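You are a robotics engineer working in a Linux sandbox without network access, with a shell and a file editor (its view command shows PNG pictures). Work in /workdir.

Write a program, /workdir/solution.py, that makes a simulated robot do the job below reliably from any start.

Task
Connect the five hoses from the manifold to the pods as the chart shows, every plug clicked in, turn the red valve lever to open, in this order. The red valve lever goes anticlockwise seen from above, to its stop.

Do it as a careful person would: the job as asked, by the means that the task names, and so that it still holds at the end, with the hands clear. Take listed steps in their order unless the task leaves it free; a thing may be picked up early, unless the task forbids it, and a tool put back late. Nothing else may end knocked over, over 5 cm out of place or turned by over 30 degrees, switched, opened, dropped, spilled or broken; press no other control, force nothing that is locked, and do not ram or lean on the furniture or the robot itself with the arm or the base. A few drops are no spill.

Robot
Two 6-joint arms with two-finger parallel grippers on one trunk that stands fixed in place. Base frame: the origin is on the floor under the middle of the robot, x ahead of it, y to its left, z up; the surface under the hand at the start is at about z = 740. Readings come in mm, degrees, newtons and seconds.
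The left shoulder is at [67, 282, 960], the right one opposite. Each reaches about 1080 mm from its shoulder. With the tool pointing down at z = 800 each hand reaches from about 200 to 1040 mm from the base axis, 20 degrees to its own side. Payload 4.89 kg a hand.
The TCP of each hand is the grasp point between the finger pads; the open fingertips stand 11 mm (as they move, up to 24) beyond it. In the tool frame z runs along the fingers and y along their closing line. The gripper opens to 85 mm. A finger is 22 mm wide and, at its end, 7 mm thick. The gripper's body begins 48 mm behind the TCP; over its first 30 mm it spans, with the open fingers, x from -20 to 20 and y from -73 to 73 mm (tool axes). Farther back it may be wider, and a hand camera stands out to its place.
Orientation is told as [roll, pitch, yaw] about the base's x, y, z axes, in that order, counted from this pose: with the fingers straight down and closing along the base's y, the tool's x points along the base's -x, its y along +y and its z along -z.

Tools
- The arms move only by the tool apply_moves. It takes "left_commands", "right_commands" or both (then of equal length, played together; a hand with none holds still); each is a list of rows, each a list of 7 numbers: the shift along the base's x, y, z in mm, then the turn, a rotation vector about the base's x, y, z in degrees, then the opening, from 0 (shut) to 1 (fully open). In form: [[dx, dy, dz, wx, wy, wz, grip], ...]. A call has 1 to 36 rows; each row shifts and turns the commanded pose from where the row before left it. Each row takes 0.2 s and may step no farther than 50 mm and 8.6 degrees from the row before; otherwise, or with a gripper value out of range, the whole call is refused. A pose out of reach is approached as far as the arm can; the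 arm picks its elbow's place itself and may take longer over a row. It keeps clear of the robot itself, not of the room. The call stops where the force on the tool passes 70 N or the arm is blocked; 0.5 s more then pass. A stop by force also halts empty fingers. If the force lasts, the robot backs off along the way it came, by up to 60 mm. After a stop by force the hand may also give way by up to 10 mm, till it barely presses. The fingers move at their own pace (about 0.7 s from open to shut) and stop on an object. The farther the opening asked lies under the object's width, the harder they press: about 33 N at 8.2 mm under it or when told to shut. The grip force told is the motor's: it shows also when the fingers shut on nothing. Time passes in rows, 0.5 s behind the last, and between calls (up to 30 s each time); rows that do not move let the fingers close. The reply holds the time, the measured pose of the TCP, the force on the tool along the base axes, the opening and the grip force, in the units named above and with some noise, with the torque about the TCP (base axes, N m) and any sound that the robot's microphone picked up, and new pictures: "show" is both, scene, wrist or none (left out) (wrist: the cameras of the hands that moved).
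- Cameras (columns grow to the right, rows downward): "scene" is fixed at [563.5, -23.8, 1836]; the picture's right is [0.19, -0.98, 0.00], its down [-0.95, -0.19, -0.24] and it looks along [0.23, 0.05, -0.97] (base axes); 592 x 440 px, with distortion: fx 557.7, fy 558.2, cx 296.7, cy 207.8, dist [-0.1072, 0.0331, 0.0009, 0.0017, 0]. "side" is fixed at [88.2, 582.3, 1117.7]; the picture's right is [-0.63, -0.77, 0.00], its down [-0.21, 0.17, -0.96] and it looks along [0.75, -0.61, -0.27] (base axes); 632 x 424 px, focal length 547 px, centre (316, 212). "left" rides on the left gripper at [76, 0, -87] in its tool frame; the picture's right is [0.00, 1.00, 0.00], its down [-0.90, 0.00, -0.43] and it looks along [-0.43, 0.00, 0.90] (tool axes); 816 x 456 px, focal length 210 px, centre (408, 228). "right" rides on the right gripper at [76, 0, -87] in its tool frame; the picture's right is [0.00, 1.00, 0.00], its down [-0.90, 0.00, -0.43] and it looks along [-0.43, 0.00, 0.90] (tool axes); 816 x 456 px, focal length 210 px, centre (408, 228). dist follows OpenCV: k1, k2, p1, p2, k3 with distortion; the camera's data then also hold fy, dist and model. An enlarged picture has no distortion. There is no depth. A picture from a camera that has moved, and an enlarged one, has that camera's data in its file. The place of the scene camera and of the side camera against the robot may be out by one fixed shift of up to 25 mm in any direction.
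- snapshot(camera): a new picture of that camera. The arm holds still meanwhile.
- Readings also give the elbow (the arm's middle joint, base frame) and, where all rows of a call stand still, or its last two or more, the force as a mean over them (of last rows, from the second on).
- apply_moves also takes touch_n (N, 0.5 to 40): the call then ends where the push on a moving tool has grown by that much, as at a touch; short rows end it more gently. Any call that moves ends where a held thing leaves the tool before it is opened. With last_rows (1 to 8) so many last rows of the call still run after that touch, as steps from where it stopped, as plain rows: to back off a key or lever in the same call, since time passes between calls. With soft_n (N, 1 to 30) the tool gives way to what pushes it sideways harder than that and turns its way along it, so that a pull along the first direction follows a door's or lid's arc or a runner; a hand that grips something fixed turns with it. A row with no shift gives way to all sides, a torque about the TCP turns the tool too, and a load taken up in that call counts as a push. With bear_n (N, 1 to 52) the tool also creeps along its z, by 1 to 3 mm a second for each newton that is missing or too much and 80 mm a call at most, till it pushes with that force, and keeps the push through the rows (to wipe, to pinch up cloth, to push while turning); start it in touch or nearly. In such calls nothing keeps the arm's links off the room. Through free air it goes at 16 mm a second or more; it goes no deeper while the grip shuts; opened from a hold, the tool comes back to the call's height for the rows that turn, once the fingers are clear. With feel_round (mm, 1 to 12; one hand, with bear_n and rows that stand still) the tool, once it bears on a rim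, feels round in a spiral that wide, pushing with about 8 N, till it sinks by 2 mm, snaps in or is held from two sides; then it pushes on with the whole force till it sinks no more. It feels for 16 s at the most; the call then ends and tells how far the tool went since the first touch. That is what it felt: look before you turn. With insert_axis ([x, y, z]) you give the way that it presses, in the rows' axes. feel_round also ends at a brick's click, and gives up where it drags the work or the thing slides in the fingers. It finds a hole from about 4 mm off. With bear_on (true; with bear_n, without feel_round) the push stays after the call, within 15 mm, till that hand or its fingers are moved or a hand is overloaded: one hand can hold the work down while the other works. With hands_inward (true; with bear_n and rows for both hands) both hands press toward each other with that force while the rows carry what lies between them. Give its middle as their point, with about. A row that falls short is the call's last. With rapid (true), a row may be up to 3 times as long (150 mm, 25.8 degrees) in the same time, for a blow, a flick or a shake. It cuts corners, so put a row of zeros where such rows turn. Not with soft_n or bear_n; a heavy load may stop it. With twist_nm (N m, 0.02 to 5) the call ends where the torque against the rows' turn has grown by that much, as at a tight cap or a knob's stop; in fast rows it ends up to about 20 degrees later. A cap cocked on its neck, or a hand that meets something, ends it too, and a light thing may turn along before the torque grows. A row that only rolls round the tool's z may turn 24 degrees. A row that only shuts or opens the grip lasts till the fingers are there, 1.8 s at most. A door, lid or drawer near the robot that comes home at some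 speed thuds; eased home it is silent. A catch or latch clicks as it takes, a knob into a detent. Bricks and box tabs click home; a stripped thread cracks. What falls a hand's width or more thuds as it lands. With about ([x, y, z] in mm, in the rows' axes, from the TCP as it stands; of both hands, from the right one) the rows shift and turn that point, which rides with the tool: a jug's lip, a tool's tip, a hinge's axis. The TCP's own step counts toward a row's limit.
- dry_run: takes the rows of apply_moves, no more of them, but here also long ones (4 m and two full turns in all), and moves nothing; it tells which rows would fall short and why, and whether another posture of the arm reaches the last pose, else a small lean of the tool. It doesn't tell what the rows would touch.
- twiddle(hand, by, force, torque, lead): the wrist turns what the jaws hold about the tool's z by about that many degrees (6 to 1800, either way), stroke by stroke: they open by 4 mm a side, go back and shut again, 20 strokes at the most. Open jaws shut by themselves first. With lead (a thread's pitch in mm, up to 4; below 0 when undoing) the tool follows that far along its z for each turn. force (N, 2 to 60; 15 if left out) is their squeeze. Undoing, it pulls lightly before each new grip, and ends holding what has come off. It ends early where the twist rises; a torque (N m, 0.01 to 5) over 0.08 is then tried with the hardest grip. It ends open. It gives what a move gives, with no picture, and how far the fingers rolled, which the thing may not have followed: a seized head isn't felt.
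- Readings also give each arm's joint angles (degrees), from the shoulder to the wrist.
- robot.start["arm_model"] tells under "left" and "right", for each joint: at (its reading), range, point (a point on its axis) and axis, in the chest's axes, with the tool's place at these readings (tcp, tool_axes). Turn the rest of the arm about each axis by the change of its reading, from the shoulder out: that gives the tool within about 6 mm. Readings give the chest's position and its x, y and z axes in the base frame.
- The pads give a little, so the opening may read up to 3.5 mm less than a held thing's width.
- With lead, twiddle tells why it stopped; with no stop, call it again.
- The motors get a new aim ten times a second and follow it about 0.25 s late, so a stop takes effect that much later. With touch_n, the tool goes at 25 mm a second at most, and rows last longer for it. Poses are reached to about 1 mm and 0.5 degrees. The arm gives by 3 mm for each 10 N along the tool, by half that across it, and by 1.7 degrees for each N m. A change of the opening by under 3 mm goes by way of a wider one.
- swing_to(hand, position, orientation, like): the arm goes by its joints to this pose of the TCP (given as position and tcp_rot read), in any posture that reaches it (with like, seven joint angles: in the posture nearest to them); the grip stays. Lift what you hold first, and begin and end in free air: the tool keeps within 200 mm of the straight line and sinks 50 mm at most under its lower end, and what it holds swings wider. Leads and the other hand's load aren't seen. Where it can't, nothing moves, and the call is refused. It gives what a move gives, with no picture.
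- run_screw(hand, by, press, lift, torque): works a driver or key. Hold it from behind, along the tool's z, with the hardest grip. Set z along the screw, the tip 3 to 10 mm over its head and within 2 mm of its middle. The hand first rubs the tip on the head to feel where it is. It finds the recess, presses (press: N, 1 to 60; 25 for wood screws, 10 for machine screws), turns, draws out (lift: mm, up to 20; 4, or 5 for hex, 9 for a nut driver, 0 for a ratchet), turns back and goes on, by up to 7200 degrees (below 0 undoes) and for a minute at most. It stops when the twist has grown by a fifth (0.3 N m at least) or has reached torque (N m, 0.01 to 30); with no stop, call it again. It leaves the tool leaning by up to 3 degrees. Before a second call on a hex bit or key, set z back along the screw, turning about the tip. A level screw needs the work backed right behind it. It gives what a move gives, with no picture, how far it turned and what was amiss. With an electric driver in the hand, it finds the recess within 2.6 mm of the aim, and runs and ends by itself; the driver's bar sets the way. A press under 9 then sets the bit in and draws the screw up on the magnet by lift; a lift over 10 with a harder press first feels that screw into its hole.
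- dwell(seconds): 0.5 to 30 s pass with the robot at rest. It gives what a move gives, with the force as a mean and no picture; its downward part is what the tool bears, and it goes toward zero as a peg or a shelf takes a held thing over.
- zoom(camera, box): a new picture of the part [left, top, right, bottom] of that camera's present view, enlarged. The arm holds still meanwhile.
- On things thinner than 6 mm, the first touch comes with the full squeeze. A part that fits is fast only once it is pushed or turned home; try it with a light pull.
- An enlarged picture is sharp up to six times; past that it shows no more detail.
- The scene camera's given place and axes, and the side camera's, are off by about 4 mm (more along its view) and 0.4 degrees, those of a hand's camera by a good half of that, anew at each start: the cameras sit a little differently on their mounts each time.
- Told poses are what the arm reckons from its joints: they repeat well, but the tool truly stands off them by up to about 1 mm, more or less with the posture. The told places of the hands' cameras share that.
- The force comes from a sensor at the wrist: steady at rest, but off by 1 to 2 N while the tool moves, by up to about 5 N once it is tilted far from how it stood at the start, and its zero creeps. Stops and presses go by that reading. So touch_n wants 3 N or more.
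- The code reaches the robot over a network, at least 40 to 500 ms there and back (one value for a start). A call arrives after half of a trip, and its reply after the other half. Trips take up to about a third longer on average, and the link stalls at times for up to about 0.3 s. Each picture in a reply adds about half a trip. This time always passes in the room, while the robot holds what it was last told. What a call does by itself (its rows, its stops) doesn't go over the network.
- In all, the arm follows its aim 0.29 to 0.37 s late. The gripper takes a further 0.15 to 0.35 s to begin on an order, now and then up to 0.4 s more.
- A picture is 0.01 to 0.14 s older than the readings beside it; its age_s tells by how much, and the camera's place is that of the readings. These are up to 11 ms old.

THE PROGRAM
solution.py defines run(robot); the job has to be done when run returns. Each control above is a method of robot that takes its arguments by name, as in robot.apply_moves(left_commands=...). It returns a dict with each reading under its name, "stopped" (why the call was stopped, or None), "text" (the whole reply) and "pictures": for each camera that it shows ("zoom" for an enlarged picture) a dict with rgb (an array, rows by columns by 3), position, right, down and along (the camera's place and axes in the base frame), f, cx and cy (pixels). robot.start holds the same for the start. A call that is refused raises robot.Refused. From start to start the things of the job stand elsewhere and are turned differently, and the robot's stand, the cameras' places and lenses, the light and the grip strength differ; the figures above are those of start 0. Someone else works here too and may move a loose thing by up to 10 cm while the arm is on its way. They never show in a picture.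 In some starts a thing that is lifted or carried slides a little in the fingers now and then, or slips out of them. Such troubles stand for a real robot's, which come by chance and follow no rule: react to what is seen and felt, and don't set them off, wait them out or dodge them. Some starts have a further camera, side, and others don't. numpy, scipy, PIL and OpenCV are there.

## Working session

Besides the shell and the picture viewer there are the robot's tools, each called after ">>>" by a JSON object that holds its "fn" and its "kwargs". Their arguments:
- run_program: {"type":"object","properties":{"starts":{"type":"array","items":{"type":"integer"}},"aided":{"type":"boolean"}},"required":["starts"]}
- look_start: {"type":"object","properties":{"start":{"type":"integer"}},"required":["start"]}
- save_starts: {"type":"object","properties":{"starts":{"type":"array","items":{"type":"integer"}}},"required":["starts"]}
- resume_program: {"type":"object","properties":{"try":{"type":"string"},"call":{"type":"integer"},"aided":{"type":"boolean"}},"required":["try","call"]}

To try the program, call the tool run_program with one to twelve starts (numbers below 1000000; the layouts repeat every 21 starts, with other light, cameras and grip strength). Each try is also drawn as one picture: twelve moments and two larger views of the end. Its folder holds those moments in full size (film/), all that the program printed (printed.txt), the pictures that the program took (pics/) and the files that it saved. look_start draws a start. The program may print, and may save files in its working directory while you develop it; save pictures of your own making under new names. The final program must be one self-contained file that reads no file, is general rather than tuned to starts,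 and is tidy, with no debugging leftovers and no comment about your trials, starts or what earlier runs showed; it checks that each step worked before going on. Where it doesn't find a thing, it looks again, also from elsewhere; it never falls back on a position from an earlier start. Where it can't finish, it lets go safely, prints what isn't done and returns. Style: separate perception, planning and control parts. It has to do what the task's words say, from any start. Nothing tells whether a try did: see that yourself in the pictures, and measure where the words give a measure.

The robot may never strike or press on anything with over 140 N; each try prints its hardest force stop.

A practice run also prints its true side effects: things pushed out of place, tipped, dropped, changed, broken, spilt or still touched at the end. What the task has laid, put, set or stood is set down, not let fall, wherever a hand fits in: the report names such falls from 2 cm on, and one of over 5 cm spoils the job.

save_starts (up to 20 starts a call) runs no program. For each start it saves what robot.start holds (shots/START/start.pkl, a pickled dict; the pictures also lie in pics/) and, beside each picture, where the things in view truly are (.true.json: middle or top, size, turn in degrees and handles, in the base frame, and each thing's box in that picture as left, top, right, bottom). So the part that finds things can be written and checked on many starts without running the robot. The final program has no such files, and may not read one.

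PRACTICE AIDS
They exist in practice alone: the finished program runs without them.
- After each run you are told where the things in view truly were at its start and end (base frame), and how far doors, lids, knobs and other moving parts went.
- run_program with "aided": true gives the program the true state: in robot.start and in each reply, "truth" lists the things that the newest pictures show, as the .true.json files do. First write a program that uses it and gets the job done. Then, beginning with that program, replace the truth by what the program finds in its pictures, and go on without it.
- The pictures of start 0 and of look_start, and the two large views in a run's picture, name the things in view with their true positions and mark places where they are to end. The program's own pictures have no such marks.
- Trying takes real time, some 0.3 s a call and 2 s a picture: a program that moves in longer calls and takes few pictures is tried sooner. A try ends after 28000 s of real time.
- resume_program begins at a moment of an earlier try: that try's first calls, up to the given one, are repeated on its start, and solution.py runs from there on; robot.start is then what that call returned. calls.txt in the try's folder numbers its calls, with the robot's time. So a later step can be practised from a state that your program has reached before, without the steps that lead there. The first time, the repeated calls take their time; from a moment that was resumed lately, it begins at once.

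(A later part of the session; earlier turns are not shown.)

```bash
cd /workdir && wc -l src/*.py && cat build.py && cat src/p8_job.py
```

```text
   48 src/dbg.py
  100 src/p1_geometry.py
  194 src/p2_vision.py
  202 src/p3_parts.py
  280 src/p4_scene.py
  185 src/p5_arm.py
  290 src/p6_plan.py
  106 src/p7_control.py
  435 src/p8_job.py
 1840 total
import sys,glob,re
# build.py [final] [extra files...]
args=sys.argv[1:]; final=args[:1]==['final']
src=''.join(open(f).read() for f in sorted(glob.glob('/workdir/src/p*.py')))
if final:
    src=''.join(l for l in src.splitlines(True) if not re.match(r'\s*(debug|stash)\(',l)).rstrip()+'\n'
else:
    for a in args: src+='\n'+open(a).read()
    src+=open('/workdir/src/dbg.py').read()
compile(src,'solution.py','exec'); open('/workdir/solution.py','w').write(src)

# ======================================================================================
# Control: looking round
# ======================================================================================


def visit(rig, hand, target, azimuth, lean, distance):
    """Takes the hand's camera to a viewpoint; tells whether that could be done."""
    pose, openings = viewpoint(rig.camera(hand), target, azimuth, lean, distance), rig.openings()
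    if min(rig.room.clearance({**rig.poses(), hand: pose}, openings, [hand]),
           rig.room.hose_clearance(hand, pose, openings[hand])) < 8:
        return False
    try:
        rig.travel({hand: pose})
    except NoWay:
        return False
    return True


def tour(rig, hand, target, ways, zoom):
    """Yields a picture of the target from each viewpoint (azimuth, lean, distance) that can be reached."""
    for way in ways:
        if visit(rig, hand, target, *way):
            yield rig.look(hand, target, zoom)


def park(rig, *hands):
    goals = {hand: parking(hand) for hand in hands if length(rig.pose(hand).p - parking(hand).p) > 20}
    if goals:
        rig.travel(goals)


def survey(rig):
    """Finds the manifold, the pods and the lever."""
    for hand, x, y in (("left", 770, 0), ("right", 770, -130), ("left", 770, 130), ("right", 840, 0)):
        park(rig, OTHER[hand])
        for view in tour(rig, hand, np.array([x, y, TABLE_Z]), [(180, 20, 436)], 1.8):
            manifold = find_manifold(view)
            sockets = manifold and find_sockets(view, manifold)
            grip = manifold and find_lever(view, manifold)
            if sockets and grip:
                return lay_out(*sockets, grip)
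    raise Trouble("the manifold, the pods or the lever cannot be found")


def study_chart(rig, site):
    """Finds and reads the chart; returns its box, its lines and its labels."""
    for hand, y, lean, distance in (("left", 0, 48, 380), ("left", 120, 52, 460), ("right", -120, 52, 460),
                                    ("right", 0, 60, 420)):
        park(rig, OTHER[hand])
        for view in tour(rig, hand, site.manifold([80, y, 90]), [(180, lean, distance)], 1.7):
            sheet = find_chart(view, site.manifold)
            content = sheet and read_chart(view, *sheet)
            if content:
                return chart_box(*sheet), *content
    raise Trouble("the chart cannot be read")


def calibrate(rig, site, hand):
    """Measures the sockets, and how the hand's camera sits on its mount, from several sides.

    Returns the pictures, the one from the front first.
    """
    side, views = SIDE[hand], []
    ways = [(-68, 0, 180, 48, 270), (-50, 0, 180, 8, 380), (-55, -70, -125, 25, 210), (-18, 100, 80, 30, 210),
            (-45, 10, 150, 4, 280), (-55, 0, 180, 25, 300), (-20, 40, 100, 20, 300)]
    park(rig, OTHER[hand])
    for x, out, azimuth, lean, distance in ways:
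        target = site.sockets[hand].mean(0) + (x, side * out, 0)
        views += tour(rig, hand, target, [(side * azimuth, lean, distance)], 1.8)
        if len(views) < 4:
            continue
        for reach in (9, 3):
            sighted = [(v, i, sight_collar(v, place, reach)) for v in views for i, place in enumerate(site.sockets[hand])]
            sighted = [(v, i, v.project(place)) for v, i, place in sighted if place is not None]
            rig.correction[hand], site.sockets[hand], spread = adjust_bundle(sighted, site.sockets[hand], 0.05)
            for v in views:
                v.pose = v.told @ rig.correction[hand]
        counts = np.bincount([i for _, i, _ in sighted], minlength=len(site.sockets[hand]))
        debug("calibrate", counts=counts, spread=spread, fix=rig.correction[hand], turn=turn_vector(rig.correction[hand].R), sockets=site.sockets[hand].T)
        if counts.min() >= 2 and spread < 0.3:
            return views
    raise Trouble(f"the {hand} hand cannot make out all the sockets")


def get_to_know(rig):
    """Returns the site and the links that the chart asks for."""
    site = survey(rig)
    rig.room.solids = site.boxes()
    chart, lines, numerals, letters = study_chart(rig, site)
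    rig.room.solids.append(chart)
    rough = site.sockets["left"]
    front, *_ = calibrate(rig, site, "left")
    site.sockets["right"] = site.sockets["left"]
    calibrate(rig, site, "right")
    site.shift(flat(np.mean(site.sockets["left"] - rough, 0)))
    rig.room.solids = site.boxes() + [chart]
    on_ports, on_pods = read_labels(front, site.manifold, site.sockets["left"][:5], site.pods)
    ports, pods = match_labels(numerals, on_ports), match_labels(letters, on_pods)
    return site, [Link(colour, int(ports[i]), 5 + int(pods[j])) for colour, (i, j) in lines.items()]


# ======================================================================================
# Control: connecting a hose
# ======================================================================================


class HoseJob:
    """One hand picks the hose up, each takes a plug as it hangs, and both plug in together."""

    def __init__(self, rig, site, link):
        self.rig, self.site, self.link, self.colour = rig, site, link, link.colour
        self.side = None    # the side of the table where the hose was picked up
        self.giver = None   # the hand that has the hose by its tube
        self.shunned = []   # places where the tube could not be taken
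        self.ends = {}
        self.holds = {}     # for each hand that holds a plug, its pose in the tool frame
        self.doubtful = []  # hands whose plug has shifted in the fingers
        self.seated = []    # hands whose plug has clicked in
        self.twist_limit = 45

    def survey_hose(self, place):
        """Looks at a place from above and from both sides; returns the hose if it lies there."""
        rig, hand = self.rig, self.site.nearer_hand(place)
        if length(flat(rig.pose(OTHER[hand]).p - place)) < 450:
            park(rig, OTHER[hand])
        tables, lean = [], max(0, length(flat(place)) - 880) / 6
        distance = 400 if abs(place[1] - self.site.manifold.p[1]) < 200 else 340
        for aside, more in ((0, 0), (90, 20), (-90, 20), (0, 35)):
            if len(tables) < 3 and visit(rig, hand, place + aside * Y, 180, lean + more, distance):
                tables.append(TableMap(rig.look(hand, place, 1.8), place, rig.room.solids, (250, 250)))
        return find_hose(tables, self.colour) if len(tables) > 1 else None

    def locate(self):
        """Finds the hose where it lies."""
        rig, site = self.rig, self.site
        for x, out in ((760, 340), (900, 400), (780, 60), (660, 300), (1020, 420)):
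            for hand in sorted(HANDS, key=lambda hand: hand != self.side):
                place = site.beside(hand, x, out)
                if abs(rig.pose(OTHER[hand]).p[1] - place[1]) < 450:
                    park(rig, OTHER[hand])
                for view in tour(rig, hand, place, [(180, max(0, x - 780) / 6, 410)], 1.8):
                    table = TableMap(view, place, rig.room.solids)
                    mask = table.hose(self.colour)
                    hose = mask is not None and self.survey_hose(table.plan.oblong(mask)[0])
                    if hose:
                        return hose
        raise Trouble("the hose cannot be found")

    def pinch(self):
        """Takes the lying hose by its tube, near the bend. Returns the hose as it lay."""
        rig, hose = self.rig, self.locate()
        hand = self.side = self.site.nearer_hand(hose.bend)
        grip = next(tube_grips(hose, rig.room, hand, self.shunned), None)
        if grip is None:
            raise Trouble("no hand fits in where the hose lies")
        pose, opening = grip
        debug("pick", pose=pose, bend=hose.bend, ends=hose.ends, opening=opening)
        place, rig.grip[hand] = pose(FINGERTIP * Z), opening
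        rig.travel({hand: pose.shifted(45 * Z)})
        self.shunned.append(place)
        if not still_lies(rig.look(hand, place, 2), self.colour, hose, place):
            raise Trouble("the hose is no longer where it was seen")
        rig.move({hand: pose.shifted(18 * Z)})
        rig.shift(hand, -23 * Z, 7, touch_n=4)
        if rig.pose(hand).p[2] < pose.p[2] + 3:
            rig.shift(hand, 1.5 * Z, 1)
            rig.open_to(hand, 0)
            if 4 < rig.width(hand) < 8:
                self.giver, self.shunned = hand, []
                return hose
            rig.open_to(hand, opening)
        rig.glide({hand: pose.shifted(60 * Z)})
        raise Trouble("the fingers did not get the tube")

    def spot_plugs(self, hand, near, facing):
        """Finds the free plugs of the hose that the other hand holds."""
        rig = self.rig
        rig.grip[hand] = PLUG_OPENING
        rig.room.hanging = [tube(near - 20 * Z, near + 170 * Z, radius=50)]
        plugs = [rig.pose(holder) @ hold for holder, hold in self.holds.items()]
        ways = [(facing + SIDE[hand] * aside, lean, distance) for lean, distance in ((64, 260), (52, 320))
                for aside in (0, -25, 25, -50, 50)]
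        for index, view in enumerate(itertools.islice(tour(rig, hand, near, ways, 2), 5)):
            for guess in find_plugs(view, self.colour, near):
                sight = guess(25 * Z) - view.pose.p
                if len(plugs) < 2 and all(angle_between(sight, plug(25 * Z) - view.pose.p) > 4 for plug in plugs):
                    plug = measure_plug(rig.look(hand, guess(25 * Z), min(length(sight) / 50, 6)), self.colour, guess)
                    if plug and length(plug.p - near) < 200 and not self.site.is_seated(plug):
                        plugs += [plug] if all(length(plug(25 * Z) - other(25 * Z)) > 25 for other in plugs) else []
            if len(plugs) == 2 or (len(plugs) > len(self.holds) and index > 0):
                inside = (plugs[0].p + plugs[1].p) / 2 if len(plugs) == 2 else rig.pose(OTHER[hand])(GRIP_POINT)
                debug("spot_plugs", near=near, plugs=plugs)
                return [marked(plug, flat(plug.p - inside)) for plug in plugs[len(self.holds):]]
        raise Trouble("no hanging plug can be seen")

    def measure_hold(self, hand, guess, view):
        """How a plug sits in the fingers; None if it does not sit well."""
        rig = self.rig
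        if not 11 < rig.width(hand) < 17.5:
            return None
        hold = measure_held_plug(view, rig.pose(hand), guess)
        return marked(hold, guess.R[:, 0]) if hold and hold_is_sound(hold) else None

    def close_in(self, hand, plugs):
        """Brings the open fingers round one of the plugs. Returns its pose in the tool frame."""
        rig = self.rig
        grasps = [grasp[1:] for grasp in plug_grasps(rig.room, rig.poses(), hand, plugs, self.ends[hand])[:8]]
        plug, azimuth = grasps[rig.travel_to_any({hand: backed_off(grasping(*grasp), STANDOFF)} for grasp in grasps)]
        debug("close_in", azimuth=azimuth, twist=wrap(azimuth - azimuth_of(plug.R[:, 0]) - self.ends[hand].azimuth + self.ends[hand].outward))
        sightings = []
        for _ in range(6):
            seen = measure_plug(rig.look(hand, plug(25 * Z), 4.6), self.colour, plug)
            if seen is None:
                raise Trouble("a plug was lost from view")
            sightings.append(seen)
            moved, plug = length(seen(25 * Z) - plug(25 * Z)), marked(middle_of_swing(sightings), plug.R[:, 0])
            if moved < 3:
                break
            standoff = backed_off(grasping(plug, azimuth), STANDOFF)
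            if length(standoff.p - rig.pose(hand).p) > 8:
                rig.move({hand: standoff})
        rig.move({hand: grasping(plug, azimuth)})
        return rig.pose(hand).inverse() @ plug

    def take_plug(self, hand, plugs):
        """Takes one of the plugs by its sleeve."""
        rig = self.rig
        rig.room.hanging = [tube(plug.p, plug(130 * Z)) for plug in plugs]
        guess = self.close_in(hand, plugs)
        rig.open_to(hand, 0)
        hold = self.measure_hold(hand, guess, rig.look(hand, rig.pose(hand)(guess(27 * Z)), 4.6))
        if hold is None:
            self.let_go(hand)
            raise Trouble("a plug did not sit well in the fingers")
        self.holds[hand], rig.room.hanging = hold, []

    def let_go(self, hand):
        self.holds.pop(hand, None)
        self.doubtful = [other for other in self.doubtful if other != hand]
        self.giver = None if hand == self.giver else self.giver
        self.rig.open_to(hand, PLUG_OPENING)
        self.rig.glide({hand: backed_off(self.rig.pose(hand), 70)})

    def lift(self):
        """Picks the hose up and holds it so that its plugs hang down in front of the other hand."""
        rig, hose = self.rig, self.pinch()
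        giver, pick = self.giver, rig.pose(self.giver)
        self.ends = share_out(self.site, rig.room, self.link, giver)
        for stop in raising(self.site, rig.room, rig.poses(), giver, hose):
            rig.move({giver: stop})
        offers = offerings(self.site, rig.room, giver, pick, hose, self.ends[OTHER[giver]])
        rig.travel_to_any({giver: pose} for pose in offers)
        stash("picked_" + self.colour, self)

    def take_first_plug(self):
        rig, taker = self.rig, OTHER[self.giver]
        near = rig.pose(self.giver)(FINGERTIP * Z) - (HOSE_LENGTH / 2 + 20) * Z
        self.take_plug(taker, self.spot_plugs(taker, near, SIDE[taker] * 110))
        self.let_go(self.giver)

    def take_second_plug(self):
        rig, (holder, hold) = self.rig, *self.holds.items()
        rig.travel_to_any(presentings(self.site, rig.room, self.side, holder, hold, self.ends))
        tool, taker = rig.pose(holder), OTHER[holder]
        guess, end = dangling(tool @ hold), self.ends[taker]
        plug, = self.spot_plugs(taker, guess(18 * Z), azimuth_of(guess.R[:, 0]) + end.azimuth - end.outward)
        self.holds[holder] = marked(hold, -plug.R[:, 0] @ tool.R)
        if angle_between(plug.R[:, 0], guess.R[:, 0]) < 40:
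            self.take_plug(taker, [plug])

    def recheck_hold(self, hand, view):
        """Measures anew how the plug sits in the fingers."""
        hold = self.measure_hold(hand, self.holds[hand], view)
        if hold is None:
            self.doubtful.append(hand)
            raise Trouble("a plug has shifted in the fingers")
        self.holds[hand] = hold

    def aim(self, hand):
        """Lines a plug up just over its socket."""
        rig, end = self.rig, self.ends[hand]
        view = rig.look(hand, end.socket + 23 * Z, 3.5)
        self.recheck_hold(hand, view)
        collar = sight_collar(view, end.socket, 4)
        debug("aim", collar=collar, socket=end.socket)
        rig.move({hand: holding(self.holds[hand], (end.socket if collar is None else collar) + 3 * Z, end.azimuth)})

    def depth(self, hand):
        """How far the pin is in its socket."""
        return self.ends[hand].socket[2] - (self.rig.pose(hand) @ self.holds[hand]).p[2]

    def enter(self, hand):
        """Puts the pin into the socket's mouth, feeling for it if need be."""
        rig = self.rig
        for _ in range(3):
            self.aim(hand)
            rig.shift(hand, -11 * Z, 5, touch_n=5)
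            if self.depth(hand) < 2.5:
                rig.play({hand: np.zeros((3, 6))}, bear_n=10, feel_round=4, insert_axis=[0, 0, -1])
            debug("enter", depth=self.depth(hand))
            if self.depth(hand) >= 2.5:
                return
            rig.shift(hand, (self.depth(hand) + HOVER) * Z, 3)
        self.doubtful.append(hand)
        raise Trouble("a pin does not find its socket")

    def push_home(self, hand):
        """Pushes the plug in till it clicks, and tries it with a light pull."""
        rig = self.rig
        for force in (21, 30, 38):
            rig.shift(hand, -(16 + force) * Z, 16, touch_n=force)
            clicked, depth = "heard" in rig.reading, self.depth(hand)
            debug("push", clicked=clicked, depth=depth)
            if clicked or depth > PIN_LENGTH - 1.5:
                resisted = rig.shift(hand, 12 * Z, 8, touch_n=7)
                debug("pull", depth=self.depth(hand))
                if resisted and self.depth(hand) > depth - 1.5:
                    self.seated.append(hand)
                    return
        self.doubtful.append(hand)
        raise Trouble("a plug does not click in")

    def withdraw(self):
        """Lets go of both plugs and leaves the way the hands came."""
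        rig = self.rig
        rig.grip.update(dict.fromkeys(HANDS, 24.0))
        rig.play({hand: np.zeros((2, 6)) for hand in HANDS})
        self.holds = {}
        rig.glide({hand: rig.pose(hand).shifted(45 * heading(self.ends[hand].azimuth) + 50 * Z) for hand in HANDS}, 0.7)
        rig.glide({hand: backed_off(rig.pose(hand), 130) for hand in HANDS})
        rig.room.arches.append(arch(*(end.socket for end in self.ends.values())))

    def retreat(self, stops):
        """Takes both hands back up, so high that a loose plug hangs clear of the other hoses."""
        rig = self.rig
        for stop in stops[::-1]:
            if any(rig.pose(hand).p[2] < stop[hand].p[2] - 5 and length(rig.pose(hand).p - stop[hand].p) < 150
                   for hand in HANDS):
                rig.glide(stop)
        for rise in (130, 70):
            goals = {hand: rig.pose(hand).shifted(rise * Z) for hand in HANDS}
            if rig.room.clearance(goals, rig.openings()) > 0:
                rig.glide(goals)
                return

    def plug_in(self):
        """Carries both plugs to their sockets and pushes them home."""
        stash("both_" + self.colour, self)
        rig = self.rig
        stops = [dict(zip(HANDS, stop)) for stop in zip(*(self.ends[h].approach(self.holds[h]) for h in HANDS))]
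        try:
            for stop in carrying_route(rig.room, rig.poses(), stops[0], rig.openings()) + stops[1:]:
                rig.move(stop)
            for step, hand in itertools.product((self.enter, self.push_home), HANDS):
                step(hand)
        except Trouble:
            if self.seated:
                self.withdraw()
            else:
                self.retreat(stops)
            raise
        self.withdraw()
        stash("done_" + self.colour, self)

    def free_empty_hands(self):
        for hand in HANDS:
            if self.rig.width(hand) < (11 if hand in self.holds else 3) and self.rig.grip[hand] == 0:
                self.let_go(hand)
        if not self.holds and not self.giver:
            self.rig.room.hanging = []

    def advance(self):
        """Does the step that follows from what the hands hold."""
        self.free_empty_hands()
        twists = {hand: abs(self.ends[hand].twist(hold)) for hand, hold in self.holds.items()}
        debug("step", twists=twists, doubtful=self.doubtful, giver=self.giver)
        if len(self.holds) == 2 and self.doubtful:
            self.let_go(self.doubtful[0])
        elif len(self.holds) == 2 and max(twists.values()) > self.twist_limit:
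            self.twist_limit += 15
            self.let_go(max(twists, key=twists.get))
        elif len(self.holds) == 2:
            self.plug_in()
        elif self.holds:
            self.take_second_plug()
        elif self.giver:
            self.take_first_plug()
        else:
            self.lift()

    def connect(self):
        for _ in range(30):
            try:
                self.advance()
            except Trouble as trouble:
                print(f"{self.colour} hose: {trouble}"[:90])
                debug("TROUBLE", what=str(trouble))
                stash("trouble_" + self.colour, self)
            if self.seated:
                break
        if len(self.seated) < 2:
            raise Trouble(f"the {self.colour} hose is not connected")


# ======================================================================================
# Control: the valve, and the whole job
# ======================================================================================


def open_valve(rig, site):
    """Pushes the lever round to its stop with the shut fingertips."""
    hand = site.nearer_hand(site.lever.p)
    park(rig, OTHER[hand])
    azimuth = SIDE[hand] * 110
    rig.grip[hand] = 0.0
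    start = lever_pose(site.lever, -27, azimuth)
    rig.travel({hand: start.shifted(60 * Z)})
    rig.glide({hand: start})
    way = [lever_pose(site.lever, angle, azimuth).p for angle in np.linspace(-27, 90, 31)]
    for part in np.array_split(np.diff(way, axis=0), 10):
        if rig.play({hand: np.c_[part, np.zeros_like(part)]}, touch_n=15):
            break
    rig.glide({hand: rig.pose(hand).shifted(-10 * X + 100 * Z)})


def run(robot):
    rig = Rig(robot)
    site, links = get_to_know(rig)
    stash("known", rig, site, links)
    for link in working_order(links):
        HoseJob(rig, site, link).connect()
    stash("valve", rig, site, links)
    open_valve(rig, site)
    park(rig, *HANDS)
```

```bash
cd /workdir && cat src/p7_control.py src/p6_plan.py
```

```text
# ======================================================================================
# Control: moves, grips and pictures
# ======================================================================================


class Rig:
    """The robot's controls, with its latest readings."""

    def __init__(self, robot):
        start = robot.start
        self.robot, self.reading = robot, start
        self.room = Room({h: Arm(h, start["arm_model"][h], np.array(start["chest position"])) for h in HANDS})
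        self.grip = dict.fromkeys(HANDS, FULL_OPENING)
        self.lens = {hand: View(start["pictures"][hand]) for hand in HANDS}
        self.mount = {hand: self.pose(hand).inverse() @ self.lens[hand].told for hand in HANDS}
        self.correction = {hand: Pose() for hand in HANDS}

    def pose(self, hand):
        R = Rotation.from_euler("xyz", self.reading[hand + "_tcp_rot"], degrees=True).as_matrix()
        return Pose(self.reading[hand + "_position"], R @ TOOL_DOWN)

    def poses(self):
        return {hand: self.pose(hand) for hand in HANDS}

    def width(self, hand):
        return float(self.reading[hand + "_width"])

    def openings(self):
        return {hand: max(self.width(hand), self.grip[hand]) for hand in HANDS}

    def force(self, hand):
        return np.array(self.reading[hand + "_contact_force"], float)

    def camera(self, hand):
        """The camera's pose in the tool frame."""
        return self.mount[hand] @ self.correction[hand]

    def _take(self, reply):
        self.reading = reply
        return reply["stopped"]

    def play(self, steps, **options):
        """Plays rows of six figures for each hand; returns why the call was stopped, or None."""
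        rows = {hand + "_commands": [[*map(float, step), self.grip[hand] / FULL_OPENING] for step in own]
                for hand, own in steps.items()}
        return self._take(self.robot.apply_moves(**rows, **options))

    def wait(self, seconds):
        self._take(self.robot.dwell(seconds=seconds))

    def open_to(self, hand, opening):
        self.grip[hand] = opening
        self.play({hand: np.zeros((2, 6))})

    def shift(self, hand, shift, rows, rest=0, **options):
        """A straight move at an even pace."""
        steps = [np.append(np.asarray(shift, float) / rows, np.zeros(3))] * rows + [np.zeros(6)] * rest
        return self.play({hand: steps}, **options)

    def glide(self, goals, pace=1.0, **options):
        """A straight move that starts and ends gently, so that what hangs does not swing."""
        starts = self.poses()
        far, turned = np.max([extent(starts[hand], goal) for hand, goal in goals.items()], 0)
        needed = int(max(far / 45, turned / 8) * np.pi / 2) + 1
        if needed > 35:
            halfway = {hand: between(starts[hand], goal, 0.5) for hand, goal in goals.items()}
            return self.glide(halfway, pace, **options) or self.glide(goals, pace, **options)
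        count = min(35, int(max(needed, np.sqrt(max(far, 3 * turned)) / 2) / pace) + 1)
        shares = (1 - np.cos(np.linspace(0, np.pi, count + 1))) / 2
        steps = {}
        for hand, goal in goals.items():
            way = [between(starts[hand], goal, share) for share in shares]
            steps[hand] = [np.append(b.p - a.p, turn_vector(b.R @ a.R.T)) for a, b in zip(way, way[1:])] + [np.zeros(6)]
        return self.play(steps, **options)

    def move(self, goals, pace=1.0):
        """A glide that has to arrive."""
        stopped = self.glide(goals, pace)
        if stopped or any(length(self.pose(hand).p - pose.p) > 8 for hand, pose in goals.items()):
            raise Trouble(f"a move fell short ({stopped})")

    def travel(self, goals, pace=1.0):
        """Goes to the goals by a free route."""
        for stop in plan_route(self.room, self.poses(), goals, self.openings()):
            self.move(stop, pace)

    def travel_to_any(self, choices):
        """Goes to the first of the goals that can be reached, and tells which it was."""
        for index, goals in enumerate(choices):
            try:
                self.travel(goals)
                return index
            except NoWay:
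                continue
        raise NoWay("none of the poses can be reached")

    def look(self, hand, point, zoom):
        """An enlarged picture from the hand's camera, as nearly centred on the point as it can be."""
        lens = self.lens[hand]
        local = (self.pose(hand) @ self.camera(hand)).inverse()(point)
        size = np.round(lens.size / zoom)
        corner = np.round(np.clip(lens.centre + lens.f * local[:2] / max(local[2], 1) - size / 2, 0, lens.size - size))
        reply = self.robot.zoom(camera=hand, box=[int(v) for v in (*corner, *(corner + size))])
        return View(reply["pictures"]["zoom"], self.correction[hand])


# ======================================================================================
# Planning: viewpoints, grips, hand-overs and the ways to the sockets and round the valve
# ======================================================================================

GRIP_LEAN = 36.0                            # between the fingers and a plug, to let its hose pass
GRIP_POINT = np.array([1.0, 0.0, 19.0])     # the middle of a held sleeve, in the tool frame
PLUG_OPENING, STANDOFF = 36.0, 48.0
HOSE_LENGTH, HOVER = 320.0, 10.0
LEVER_REACH = 60.0


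@dataclass
class Link:
    """One line of the chart: a hose and its two sockets."""
    colour: str
    port: int
    inlet: int


@dataclass
class Site:
    """Where the fixed things stand. Each arm has its own reckoning of the sockets (ports first)."""
    manifold: Pose
    sockets: dict
    pods: np.ndarray
    lever: Pose             # on the pivot, with x along the grip as it was found

    def shift(self, by):
        self.manifold, self.lever, self.pods = self.manifold.shifted(by), self.lever.shifted(by), self.pods + by

    def beside(self, hand, x, out, z=TABLE_Z):
        """A place beside the pods, on that hand's side."""
        return np.array([x, self.manifold.p[1] + SIDE[hand] * out, z])

    def nearer_hand(self, place):
        return "left" if place[1] > self.manifold.p[1] else "right"

    def is_seated(self, plug):
        return length(self.sockets["left"] - plug(PIN_LENGTH * Z)).min() < 12

    def valve_boxes(self):
        pivot = self.manifold.inverse()(self.lever.p)[1]
        return [Box(self.manifold, (-15, pivot - 66, 0), (15, pivot + 66, LEVER_HEIGHT + 3), ("yellow", "white")),
                Box(self.lever, (0, -10, -8), (76, 10, 2), ("red",))]

    def boxes(self):
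        pods, inlets = (self.manifold.inverse()(places) for places in (self.pods, self.sockets["left"][5:]))
        both = flat(np.vstack([pods, inlets]))
        spans = [(both.min(0) - (45, 45, 0), both.max(0) + (45, 45, 11)),
                 ((-19, -130, 0), (19, 130, COLLAR_HEIGHT), ("blue", "white")),
                 ((-12, -146, 0), (12, 146, 6), ("white",))]
        spans += [(flat(pod) - (24, 24, 0), pod + (24, 24, 0), ("white",)) for pod in pods]
        spans += [(flat(inlet) - (20, 12, 0), inlet + (13, 12, 0), ("white",)) for inlet in inlets]
        return [Box(self.manifold, *span) for span in spans] + self.valve_boxes()


def lay_out(ports, inlets, pods, grip):
    """The site from the places of the sockets and the pods, and the line of the lever's grip."""
    manifold = facing_robot([*ports.mean(0)[:2], TABLE_Z], ports[0] - ports[-1])
    middle, along = grip
    pivot = middle + along * ((manifold.p - middle) @ manifold.R[:, 0]) / (along @ manifold.R[:, 0])
    sockets = {hand: np.vstack([ports, inlets]) for hand in HANDS}
    return Site(manifold, sockets, pods, Pose(pivot, turn(Z, azimuth_of(middle - pivot))))


def chart_box(foot, width):
    sheet, half = foot @ Pose(R=turn(Y, CHART_LEAN)), width / 2 + 4
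    return Box(sheet, (-4, -half, 0), (30, half, CHART_HEIGHT + 5), COLOURS)


def tube(*points, radius=HOSE_RADIUS):
    """Spheres along straight pieces."""
    line = np.vstack([segment(a, b, int(length(b - a) / 8) + 1)[0] for a, b in zip(points, points[1:])])
    return np.c_[line, np.full(len(line), radius)]


def arch(a, b):
    """Spheres along a hose that is plugged into two sockets."""
    boot = (SLEEVE_TOP + 6 - PIN_LENGTH) * Z
    height = np.sqrt(max(2 * (HOSE_LENGTH / np.pi) ** 2 - length(b - a) ** 2 / 4, 0))
    angles = np.linspace(0, np.pi, 15)[:, None]
    return tube(a, *((a + b) / 2 + boot + (a - b) / 2 * np.cos(angles) + height * Z * np.sin(angles)), b)


def working_order(links):
    """From the middle port outwards, so that a hand at the manifold can always lean to a free side."""
    return sorted(links, key=lambda link: abs(link.port - 2))


def viewpoint(camera, target, azimuth, lean, distance):
    """The tool pose that shows the target clear of the fingers."""
    R = leaning(azimuth, lean)
    return Pose(target - R @ (camera.p + distance * Z), R)


def parking(hand):
    return Pose([520, SIDE[hand] * 430, TABLE_Z + 360], TOOL_DOWN)


def grasping(plug, azimuth):
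    """The tool pose that has the plug's sleeve between its fingertips."""
    R = aligning(Z, plug.R[:, 2]) @ leaning(azimuth, GRIP_LEAN)
    return Pose(plug(SLEEVE_MIDDLE * Z) - R @ GRIP_POINT, R)


def ideal_hold():
    """A well held plug in the tool frame."""
    return grasping(Pose(), 180).inverse()


def holding(hold, tip, azimuth):
    """The tool pose that stands a held plug upright with its tip at that place."""
    R = leaning(azimuth, GRIP_LEAN)
    R = aligning(R @ hold.R[:, 2], Z) @ R
    return Pose(tip - R @ hold.p, R)


def hold_is_sound(hold):
    """Whether a plug sits in the fingers so that it can be pushed home."""
    sleeve = hold(np.arange(NUT_TOP, SLEEVE_TOP)[:, None] * Z)
    on_pads = (np.abs(sleeve[:, 0]) < PAD_HALF_WIDTH) & (sleeve[:, 2] < FINGERTIP)
    return on_pads.sum() >= 10 and abs(angle_between(hold.R[:, 2], -Z) - GRIP_LEAN + 2) < 12


def marked(plug, outward):
    """The plug with its x axis towards the outside of the hose's curve."""
    y = unit(np.cross(plug.R[:, 2], outward))
    return Pose(plug.p, np.stack([np.cross(y, plug.R[:, 2]), y, plug.R[:, 2]], 1))


def backed_off(pose, distance):
    return pose @ Pose([0, 0, -distance])


@dataclass
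class End:
    """One hand's share of a link."""
    socket: np.ndarray
    azimuth: float          # where its wrist leans to
    outward: float          # the azimuth from the other socket to this one

    def approach(self, hold):
        """The tool's stops on the way down to the socket, from over the hoses that are in already."""
        lean = heading(self.azimuth)
        offsets = 190 * Z + 50 * lean - 60 * X, 70 * Z + 35 * lean, HOVER * Z
        return [holding(hold, self.socket + offset, self.azimuth) for offset in offsets]

    def twist(self, hold):
        """By how much the hose will be wrung when a plug that is held so stands in the socket."""
        return wrap(azimuth_of((holding(hold, self.socket, self.azimuth) @ hold).R[:, 0]) - self.outward)


def share_out(site, room, link, giver):
    """Which hand plugs in which end of a hose, and how it leans to do so."""
    choices = []
    for hand, aside, front in itertools.product(HANDS, (90, 105, 120, 135), (180, 165, 150)):
        other = OTHER[hand]
        port, inlet = site.sockets[hand][link.port], site.sockets[other][link.inlet]
        ends = {hand: End(port, SIDE[hand] * aside, azimuth_of(port - inlet)),
                other: End(inlet, SIDE[other] * front, azimuth_of(inlet - port))}
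        cost = (aside - 90) / 60 + (180 - front) / 20 + 0.6 * (hand == giver)
        for stop in zip(*(ends[h].approach(ideal_hold()) for h in HANDS)):
            poses = dict(zip(HANDS, stop))
            cost += sum(room.arms[h].strain(poses[h]) + ramp(room.hose_clearance(h, poses[h], 20), 5, -35) * 4
                        for h in HANDS)
            cost += 50 * ramp(room.clearance(poses, dict.fromkeys(HANDS, 20)), 10, -5)
        choices.append((cost, ends))
    cost, ends = min(choices, key=lambda choice: choice[0])
    debug("share_out", cost=cost, ends={h: (e.socket, e.azimuth) for h, e in ends.items()})
    if cost > 50:
        raise NoWay("the hands cannot reach both sockets")
    return ends


def tube_grips(hose, room, hand, shunned):
    """Yields ways to pick up a lying hose, those near its bend first: (pose, opening)."""
    choices = []
    for (opening, spare), toll in zip(hose.spare.items(), (0, 0.8, 2.5)):
        cost = length(hose.points - hose.bend) / 20 + toll + 1.5 * ramp(spare, 5, 2) + 8 * ramp(spare, 2, 0.5)
        cost = cost + sum(4 * (length(flat(hose.points - place)) < 15) for place in shunned)
        choices += [(cost[i], i, opening) for i in range(len(cost))]
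    for leeway, (_, i, opening) in itertools.product((5, -20), sorted(choices)):
        ways = []
        for flip in (0, 180):
            pose = Pose(hose.points[i] + (FINGERTIP - HOSE_RADIUS) * Z, leaning(azimuth_of(hose.tangents[i]) + flip, 0))
            path = [pose.shifted(height * Z) for height in (4, 40, 90)]
            if all(room.clearance({hand: stop}, {hand: opening}) > 2.5
                   and room.hose_clearance(hand, stop, opening) > leeway for stop in path):
                ways.append((room.arms[hand].strain(path[-1]) + abs(tilt_and_yaw(pose.R)[3]) / 180, flip, pose))
        if ways:
            yield min(ways)[2], opening


def raising(site, room, now, hand, hose):
    """Stops that stand a pinched hose up on its plugs, so that what lies on it slides off, and then lift it."""
    pick, legs, openings = now[hand], hose.legs(), dict.fromkeys(HANDS, PLUG_OPENING)
    under_valve = any(box.distance(hose.points + 40 * Z).min() < 10 for box in site.valve_boxes())
    drag = 60 * legs * under_valve + 8 * Z
    start, tips = pick.shifted(drag), hose.ends + SLEEVE_MIDDLE * legs + drag
    for angle in (72, 54, 36, 0):
        tilts = [turn(np.cross(Z, legs), part * angle) for part in (1 / 3, 2 / 3, 1)]
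        stops = [start] * under_valve + [Pose(tips + R @ (start.p - tips), R @ start.R) for R in tilts if angle]
        last = (stops or [start])[-1]
        for back in (0, 60, 120):
            way = stops + [Pose([last.p[0] - back, last.p[1], max(tips[2] + 290, last.p[2] + 60)], last.R)]
            if way_is_free(room, [now] + [{**now, hand: stop} for stop in way], openings, [hand], (0, -10)):
                return way
    return [pick.shifted(90 * Z), pick.shifted(290 * Z - 60 * X)]


def plug_grasps(room, poses, hand, plugs, end):
    """Ways for a hand to take a hanging plug, the easiest and least twisting first.

    Each is (cost, plug, azimuth of the wrist).
    """
    choices, openings = [], {hand: PLUG_OPENING, OTHER[hand]: 2 * SLEEVE_RADIUS}
    for plug, azimuth in itertools.product(plugs, SIDE[hand] * np.arange(30, 231, 10.0)):
        twist = wrap(azimuth - azimuth_of(plug.R[:, 0]) - end.azimuth + end.outward)
        cost = (twist / 45) ** 2
        hoses = room.arches + [tube(other.p, other(90 * Z), radius=SLEEVE_RADIUS) for other in plugs if other is not plug]
        for pose in (grasping(plug, azimuth), backed_off(grasping(plug, azimuth), STANDOFF)):
            clearance = room.clearance({**poses, hand: pose}, openings, [hand])
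            if clearance < 3:
                break
            shape = room.arms[hand].spheres(pose, PLUG_OPENING)
            cost += room.arms[hand].strain(pose) + 2 * ramp(clearance, 25, 3)
            cost += sum(6 * ramp(gap(shape, hose), 10, -10) for hose in hoses)
        else:
            choices.append((cost, plug, azimuth))
    return sorted(choices, key=lambda choice: choice[0])


def offerings(site, room, giver, pick, hose, end):
    """Poses, the best first, in which to hold up a picked hose for the other hand."""
    legs, choices = unit(hose.ends - hose.bend), []
    across = np.cross(Z, legs)
    for x, out, azimuth in itertools.product((730, 670), (300, 230), (85, 145)):
        yaw = turn(Z, SIDE[giver] * azimuth - azimuth_of(legs))
        pose = Pose(site.beside(giver, x, out, TABLE_Z + 380), yaw @ turn(across, 78) @ pick.R)
        middle = pose(FINGERTIP * Z) + yaw @ turn(across, 90) @ flat(hose.ends - pick.p) - SLEEVE_MIDDLE * Z
        plugs = [marked(Pose(middle + 50 * way), way) for way in (yaw @ across, -yaw @ across)]
        grasps = plug_grasps(room, {giver: pose}, OTHER[giver], plugs, end)
        cost = room.arms[giver].strain(pose) + (730 - x) / 200 + (300 - out) / 200 + (grasps[0][0] if grasps else 99)
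        choices.append((cost, pose))
    debug("offerings", costs=[c[0] for c in choices])
    return [pose for _, pose in sorted(choices, key=lambda choice: choice[0])]


def dangling(held):
    """Where the free plug may be expected when the other is held upright."""
    outward = -unit(flat(held.R[:, 0]))
    return marked(Pose(held.p + 75 * outward - 105 * Z, aligning(Z, Z + 0.22 * outward)), outward)


def presentings(site, room, side, holder, hold, ends):
    """Poses, the best first, in which one hand holds its plug and the other waits to take the second."""
    taker, choices = OTHER[holder], []
    ahead = 35 * heading(ends[holder].outward)
    for out, x, height, yaw in itertools.product((300, 230, 160, 90), (760, 700), (250, 310), range(-90, 91, 30)):
        pose = holding(hold, site.beside(side, x, out, TABLE_Z + height) + ahead, ends[holder].azimuth + yaw)
        plug = dangling(pose @ hold)
        grasp = grasping(plug, azimuth_of(plug.R[:, 0]) + ends[taker].azimuth - ends[taker].outward)
        cost = (300 - out) / 100 + (760 - x) / 150 + height / 200 + abs(yaw) / 100
        for poses in ({holder: pose, taker: backed_off(grasp, distance)} for distance in (0, 130)):
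            cost += 10 * ramp(room.clearance(poses, dict.fromkeys(HANDS, PLUG_OPENING)), 25, -20)
            cost += sum(min(room.arms[h].strain(poses[h]), 20)
                        + 3 * ramp(room.hose_clearance(h, poses[h], PLUG_OPENING), 40, 0) for h in HANDS)
        choices += [(cost, poses), (cost + 3, {holder: pose, taker: parking(taker)})]
    return [poses for _, poses in sorted(choices, key=lambda choice: choice[0])]


def carrying_route(room, now, arrival, openings):
    """Stops for both hands: first up and apart, then together to the arrival."""
    away = flat(np.mean([now[hand].p - arrival[hand].p for hand in HANDS], 0))
    for margin, share, part, lift in itertools.product((12, -5), (1, 0.5, 0), (0.5, 0.25, 1), (0, 60)):
        first = {hand: between(now[hand], arrival[hand].shifted(share * away), part) for hand in HANDS}
        first = {hand: pose.shifted((arrival[hand].p[2] + lift - pose.p[2]) * Z) for hand, pose in first.items()}
        margins = (min(margin, *(room.clearance(poses, openings) - 2 for poses in (now, arrival))),
                   min(30, *(room.hose_clearance(hand, now[hand], openings[hand]) - 3 for hand in HANDS)))
        if way_is_free(room, [now, first, arrival], openings, HANDS, margins):
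            return [first, arrival]
    raise NoWay("no free way to the sockets")


def lever_pose(lever, angle, azimuth):
    """The tool pose with the shut fingertips level with the lever's grip, that far round from it."""
    R = leaning(azimuth, 12)
    return Pose(lever(LEVER_REACH * heading(angle) - 13 * Z) - R @ (FINGERTIP * Z), R)
```

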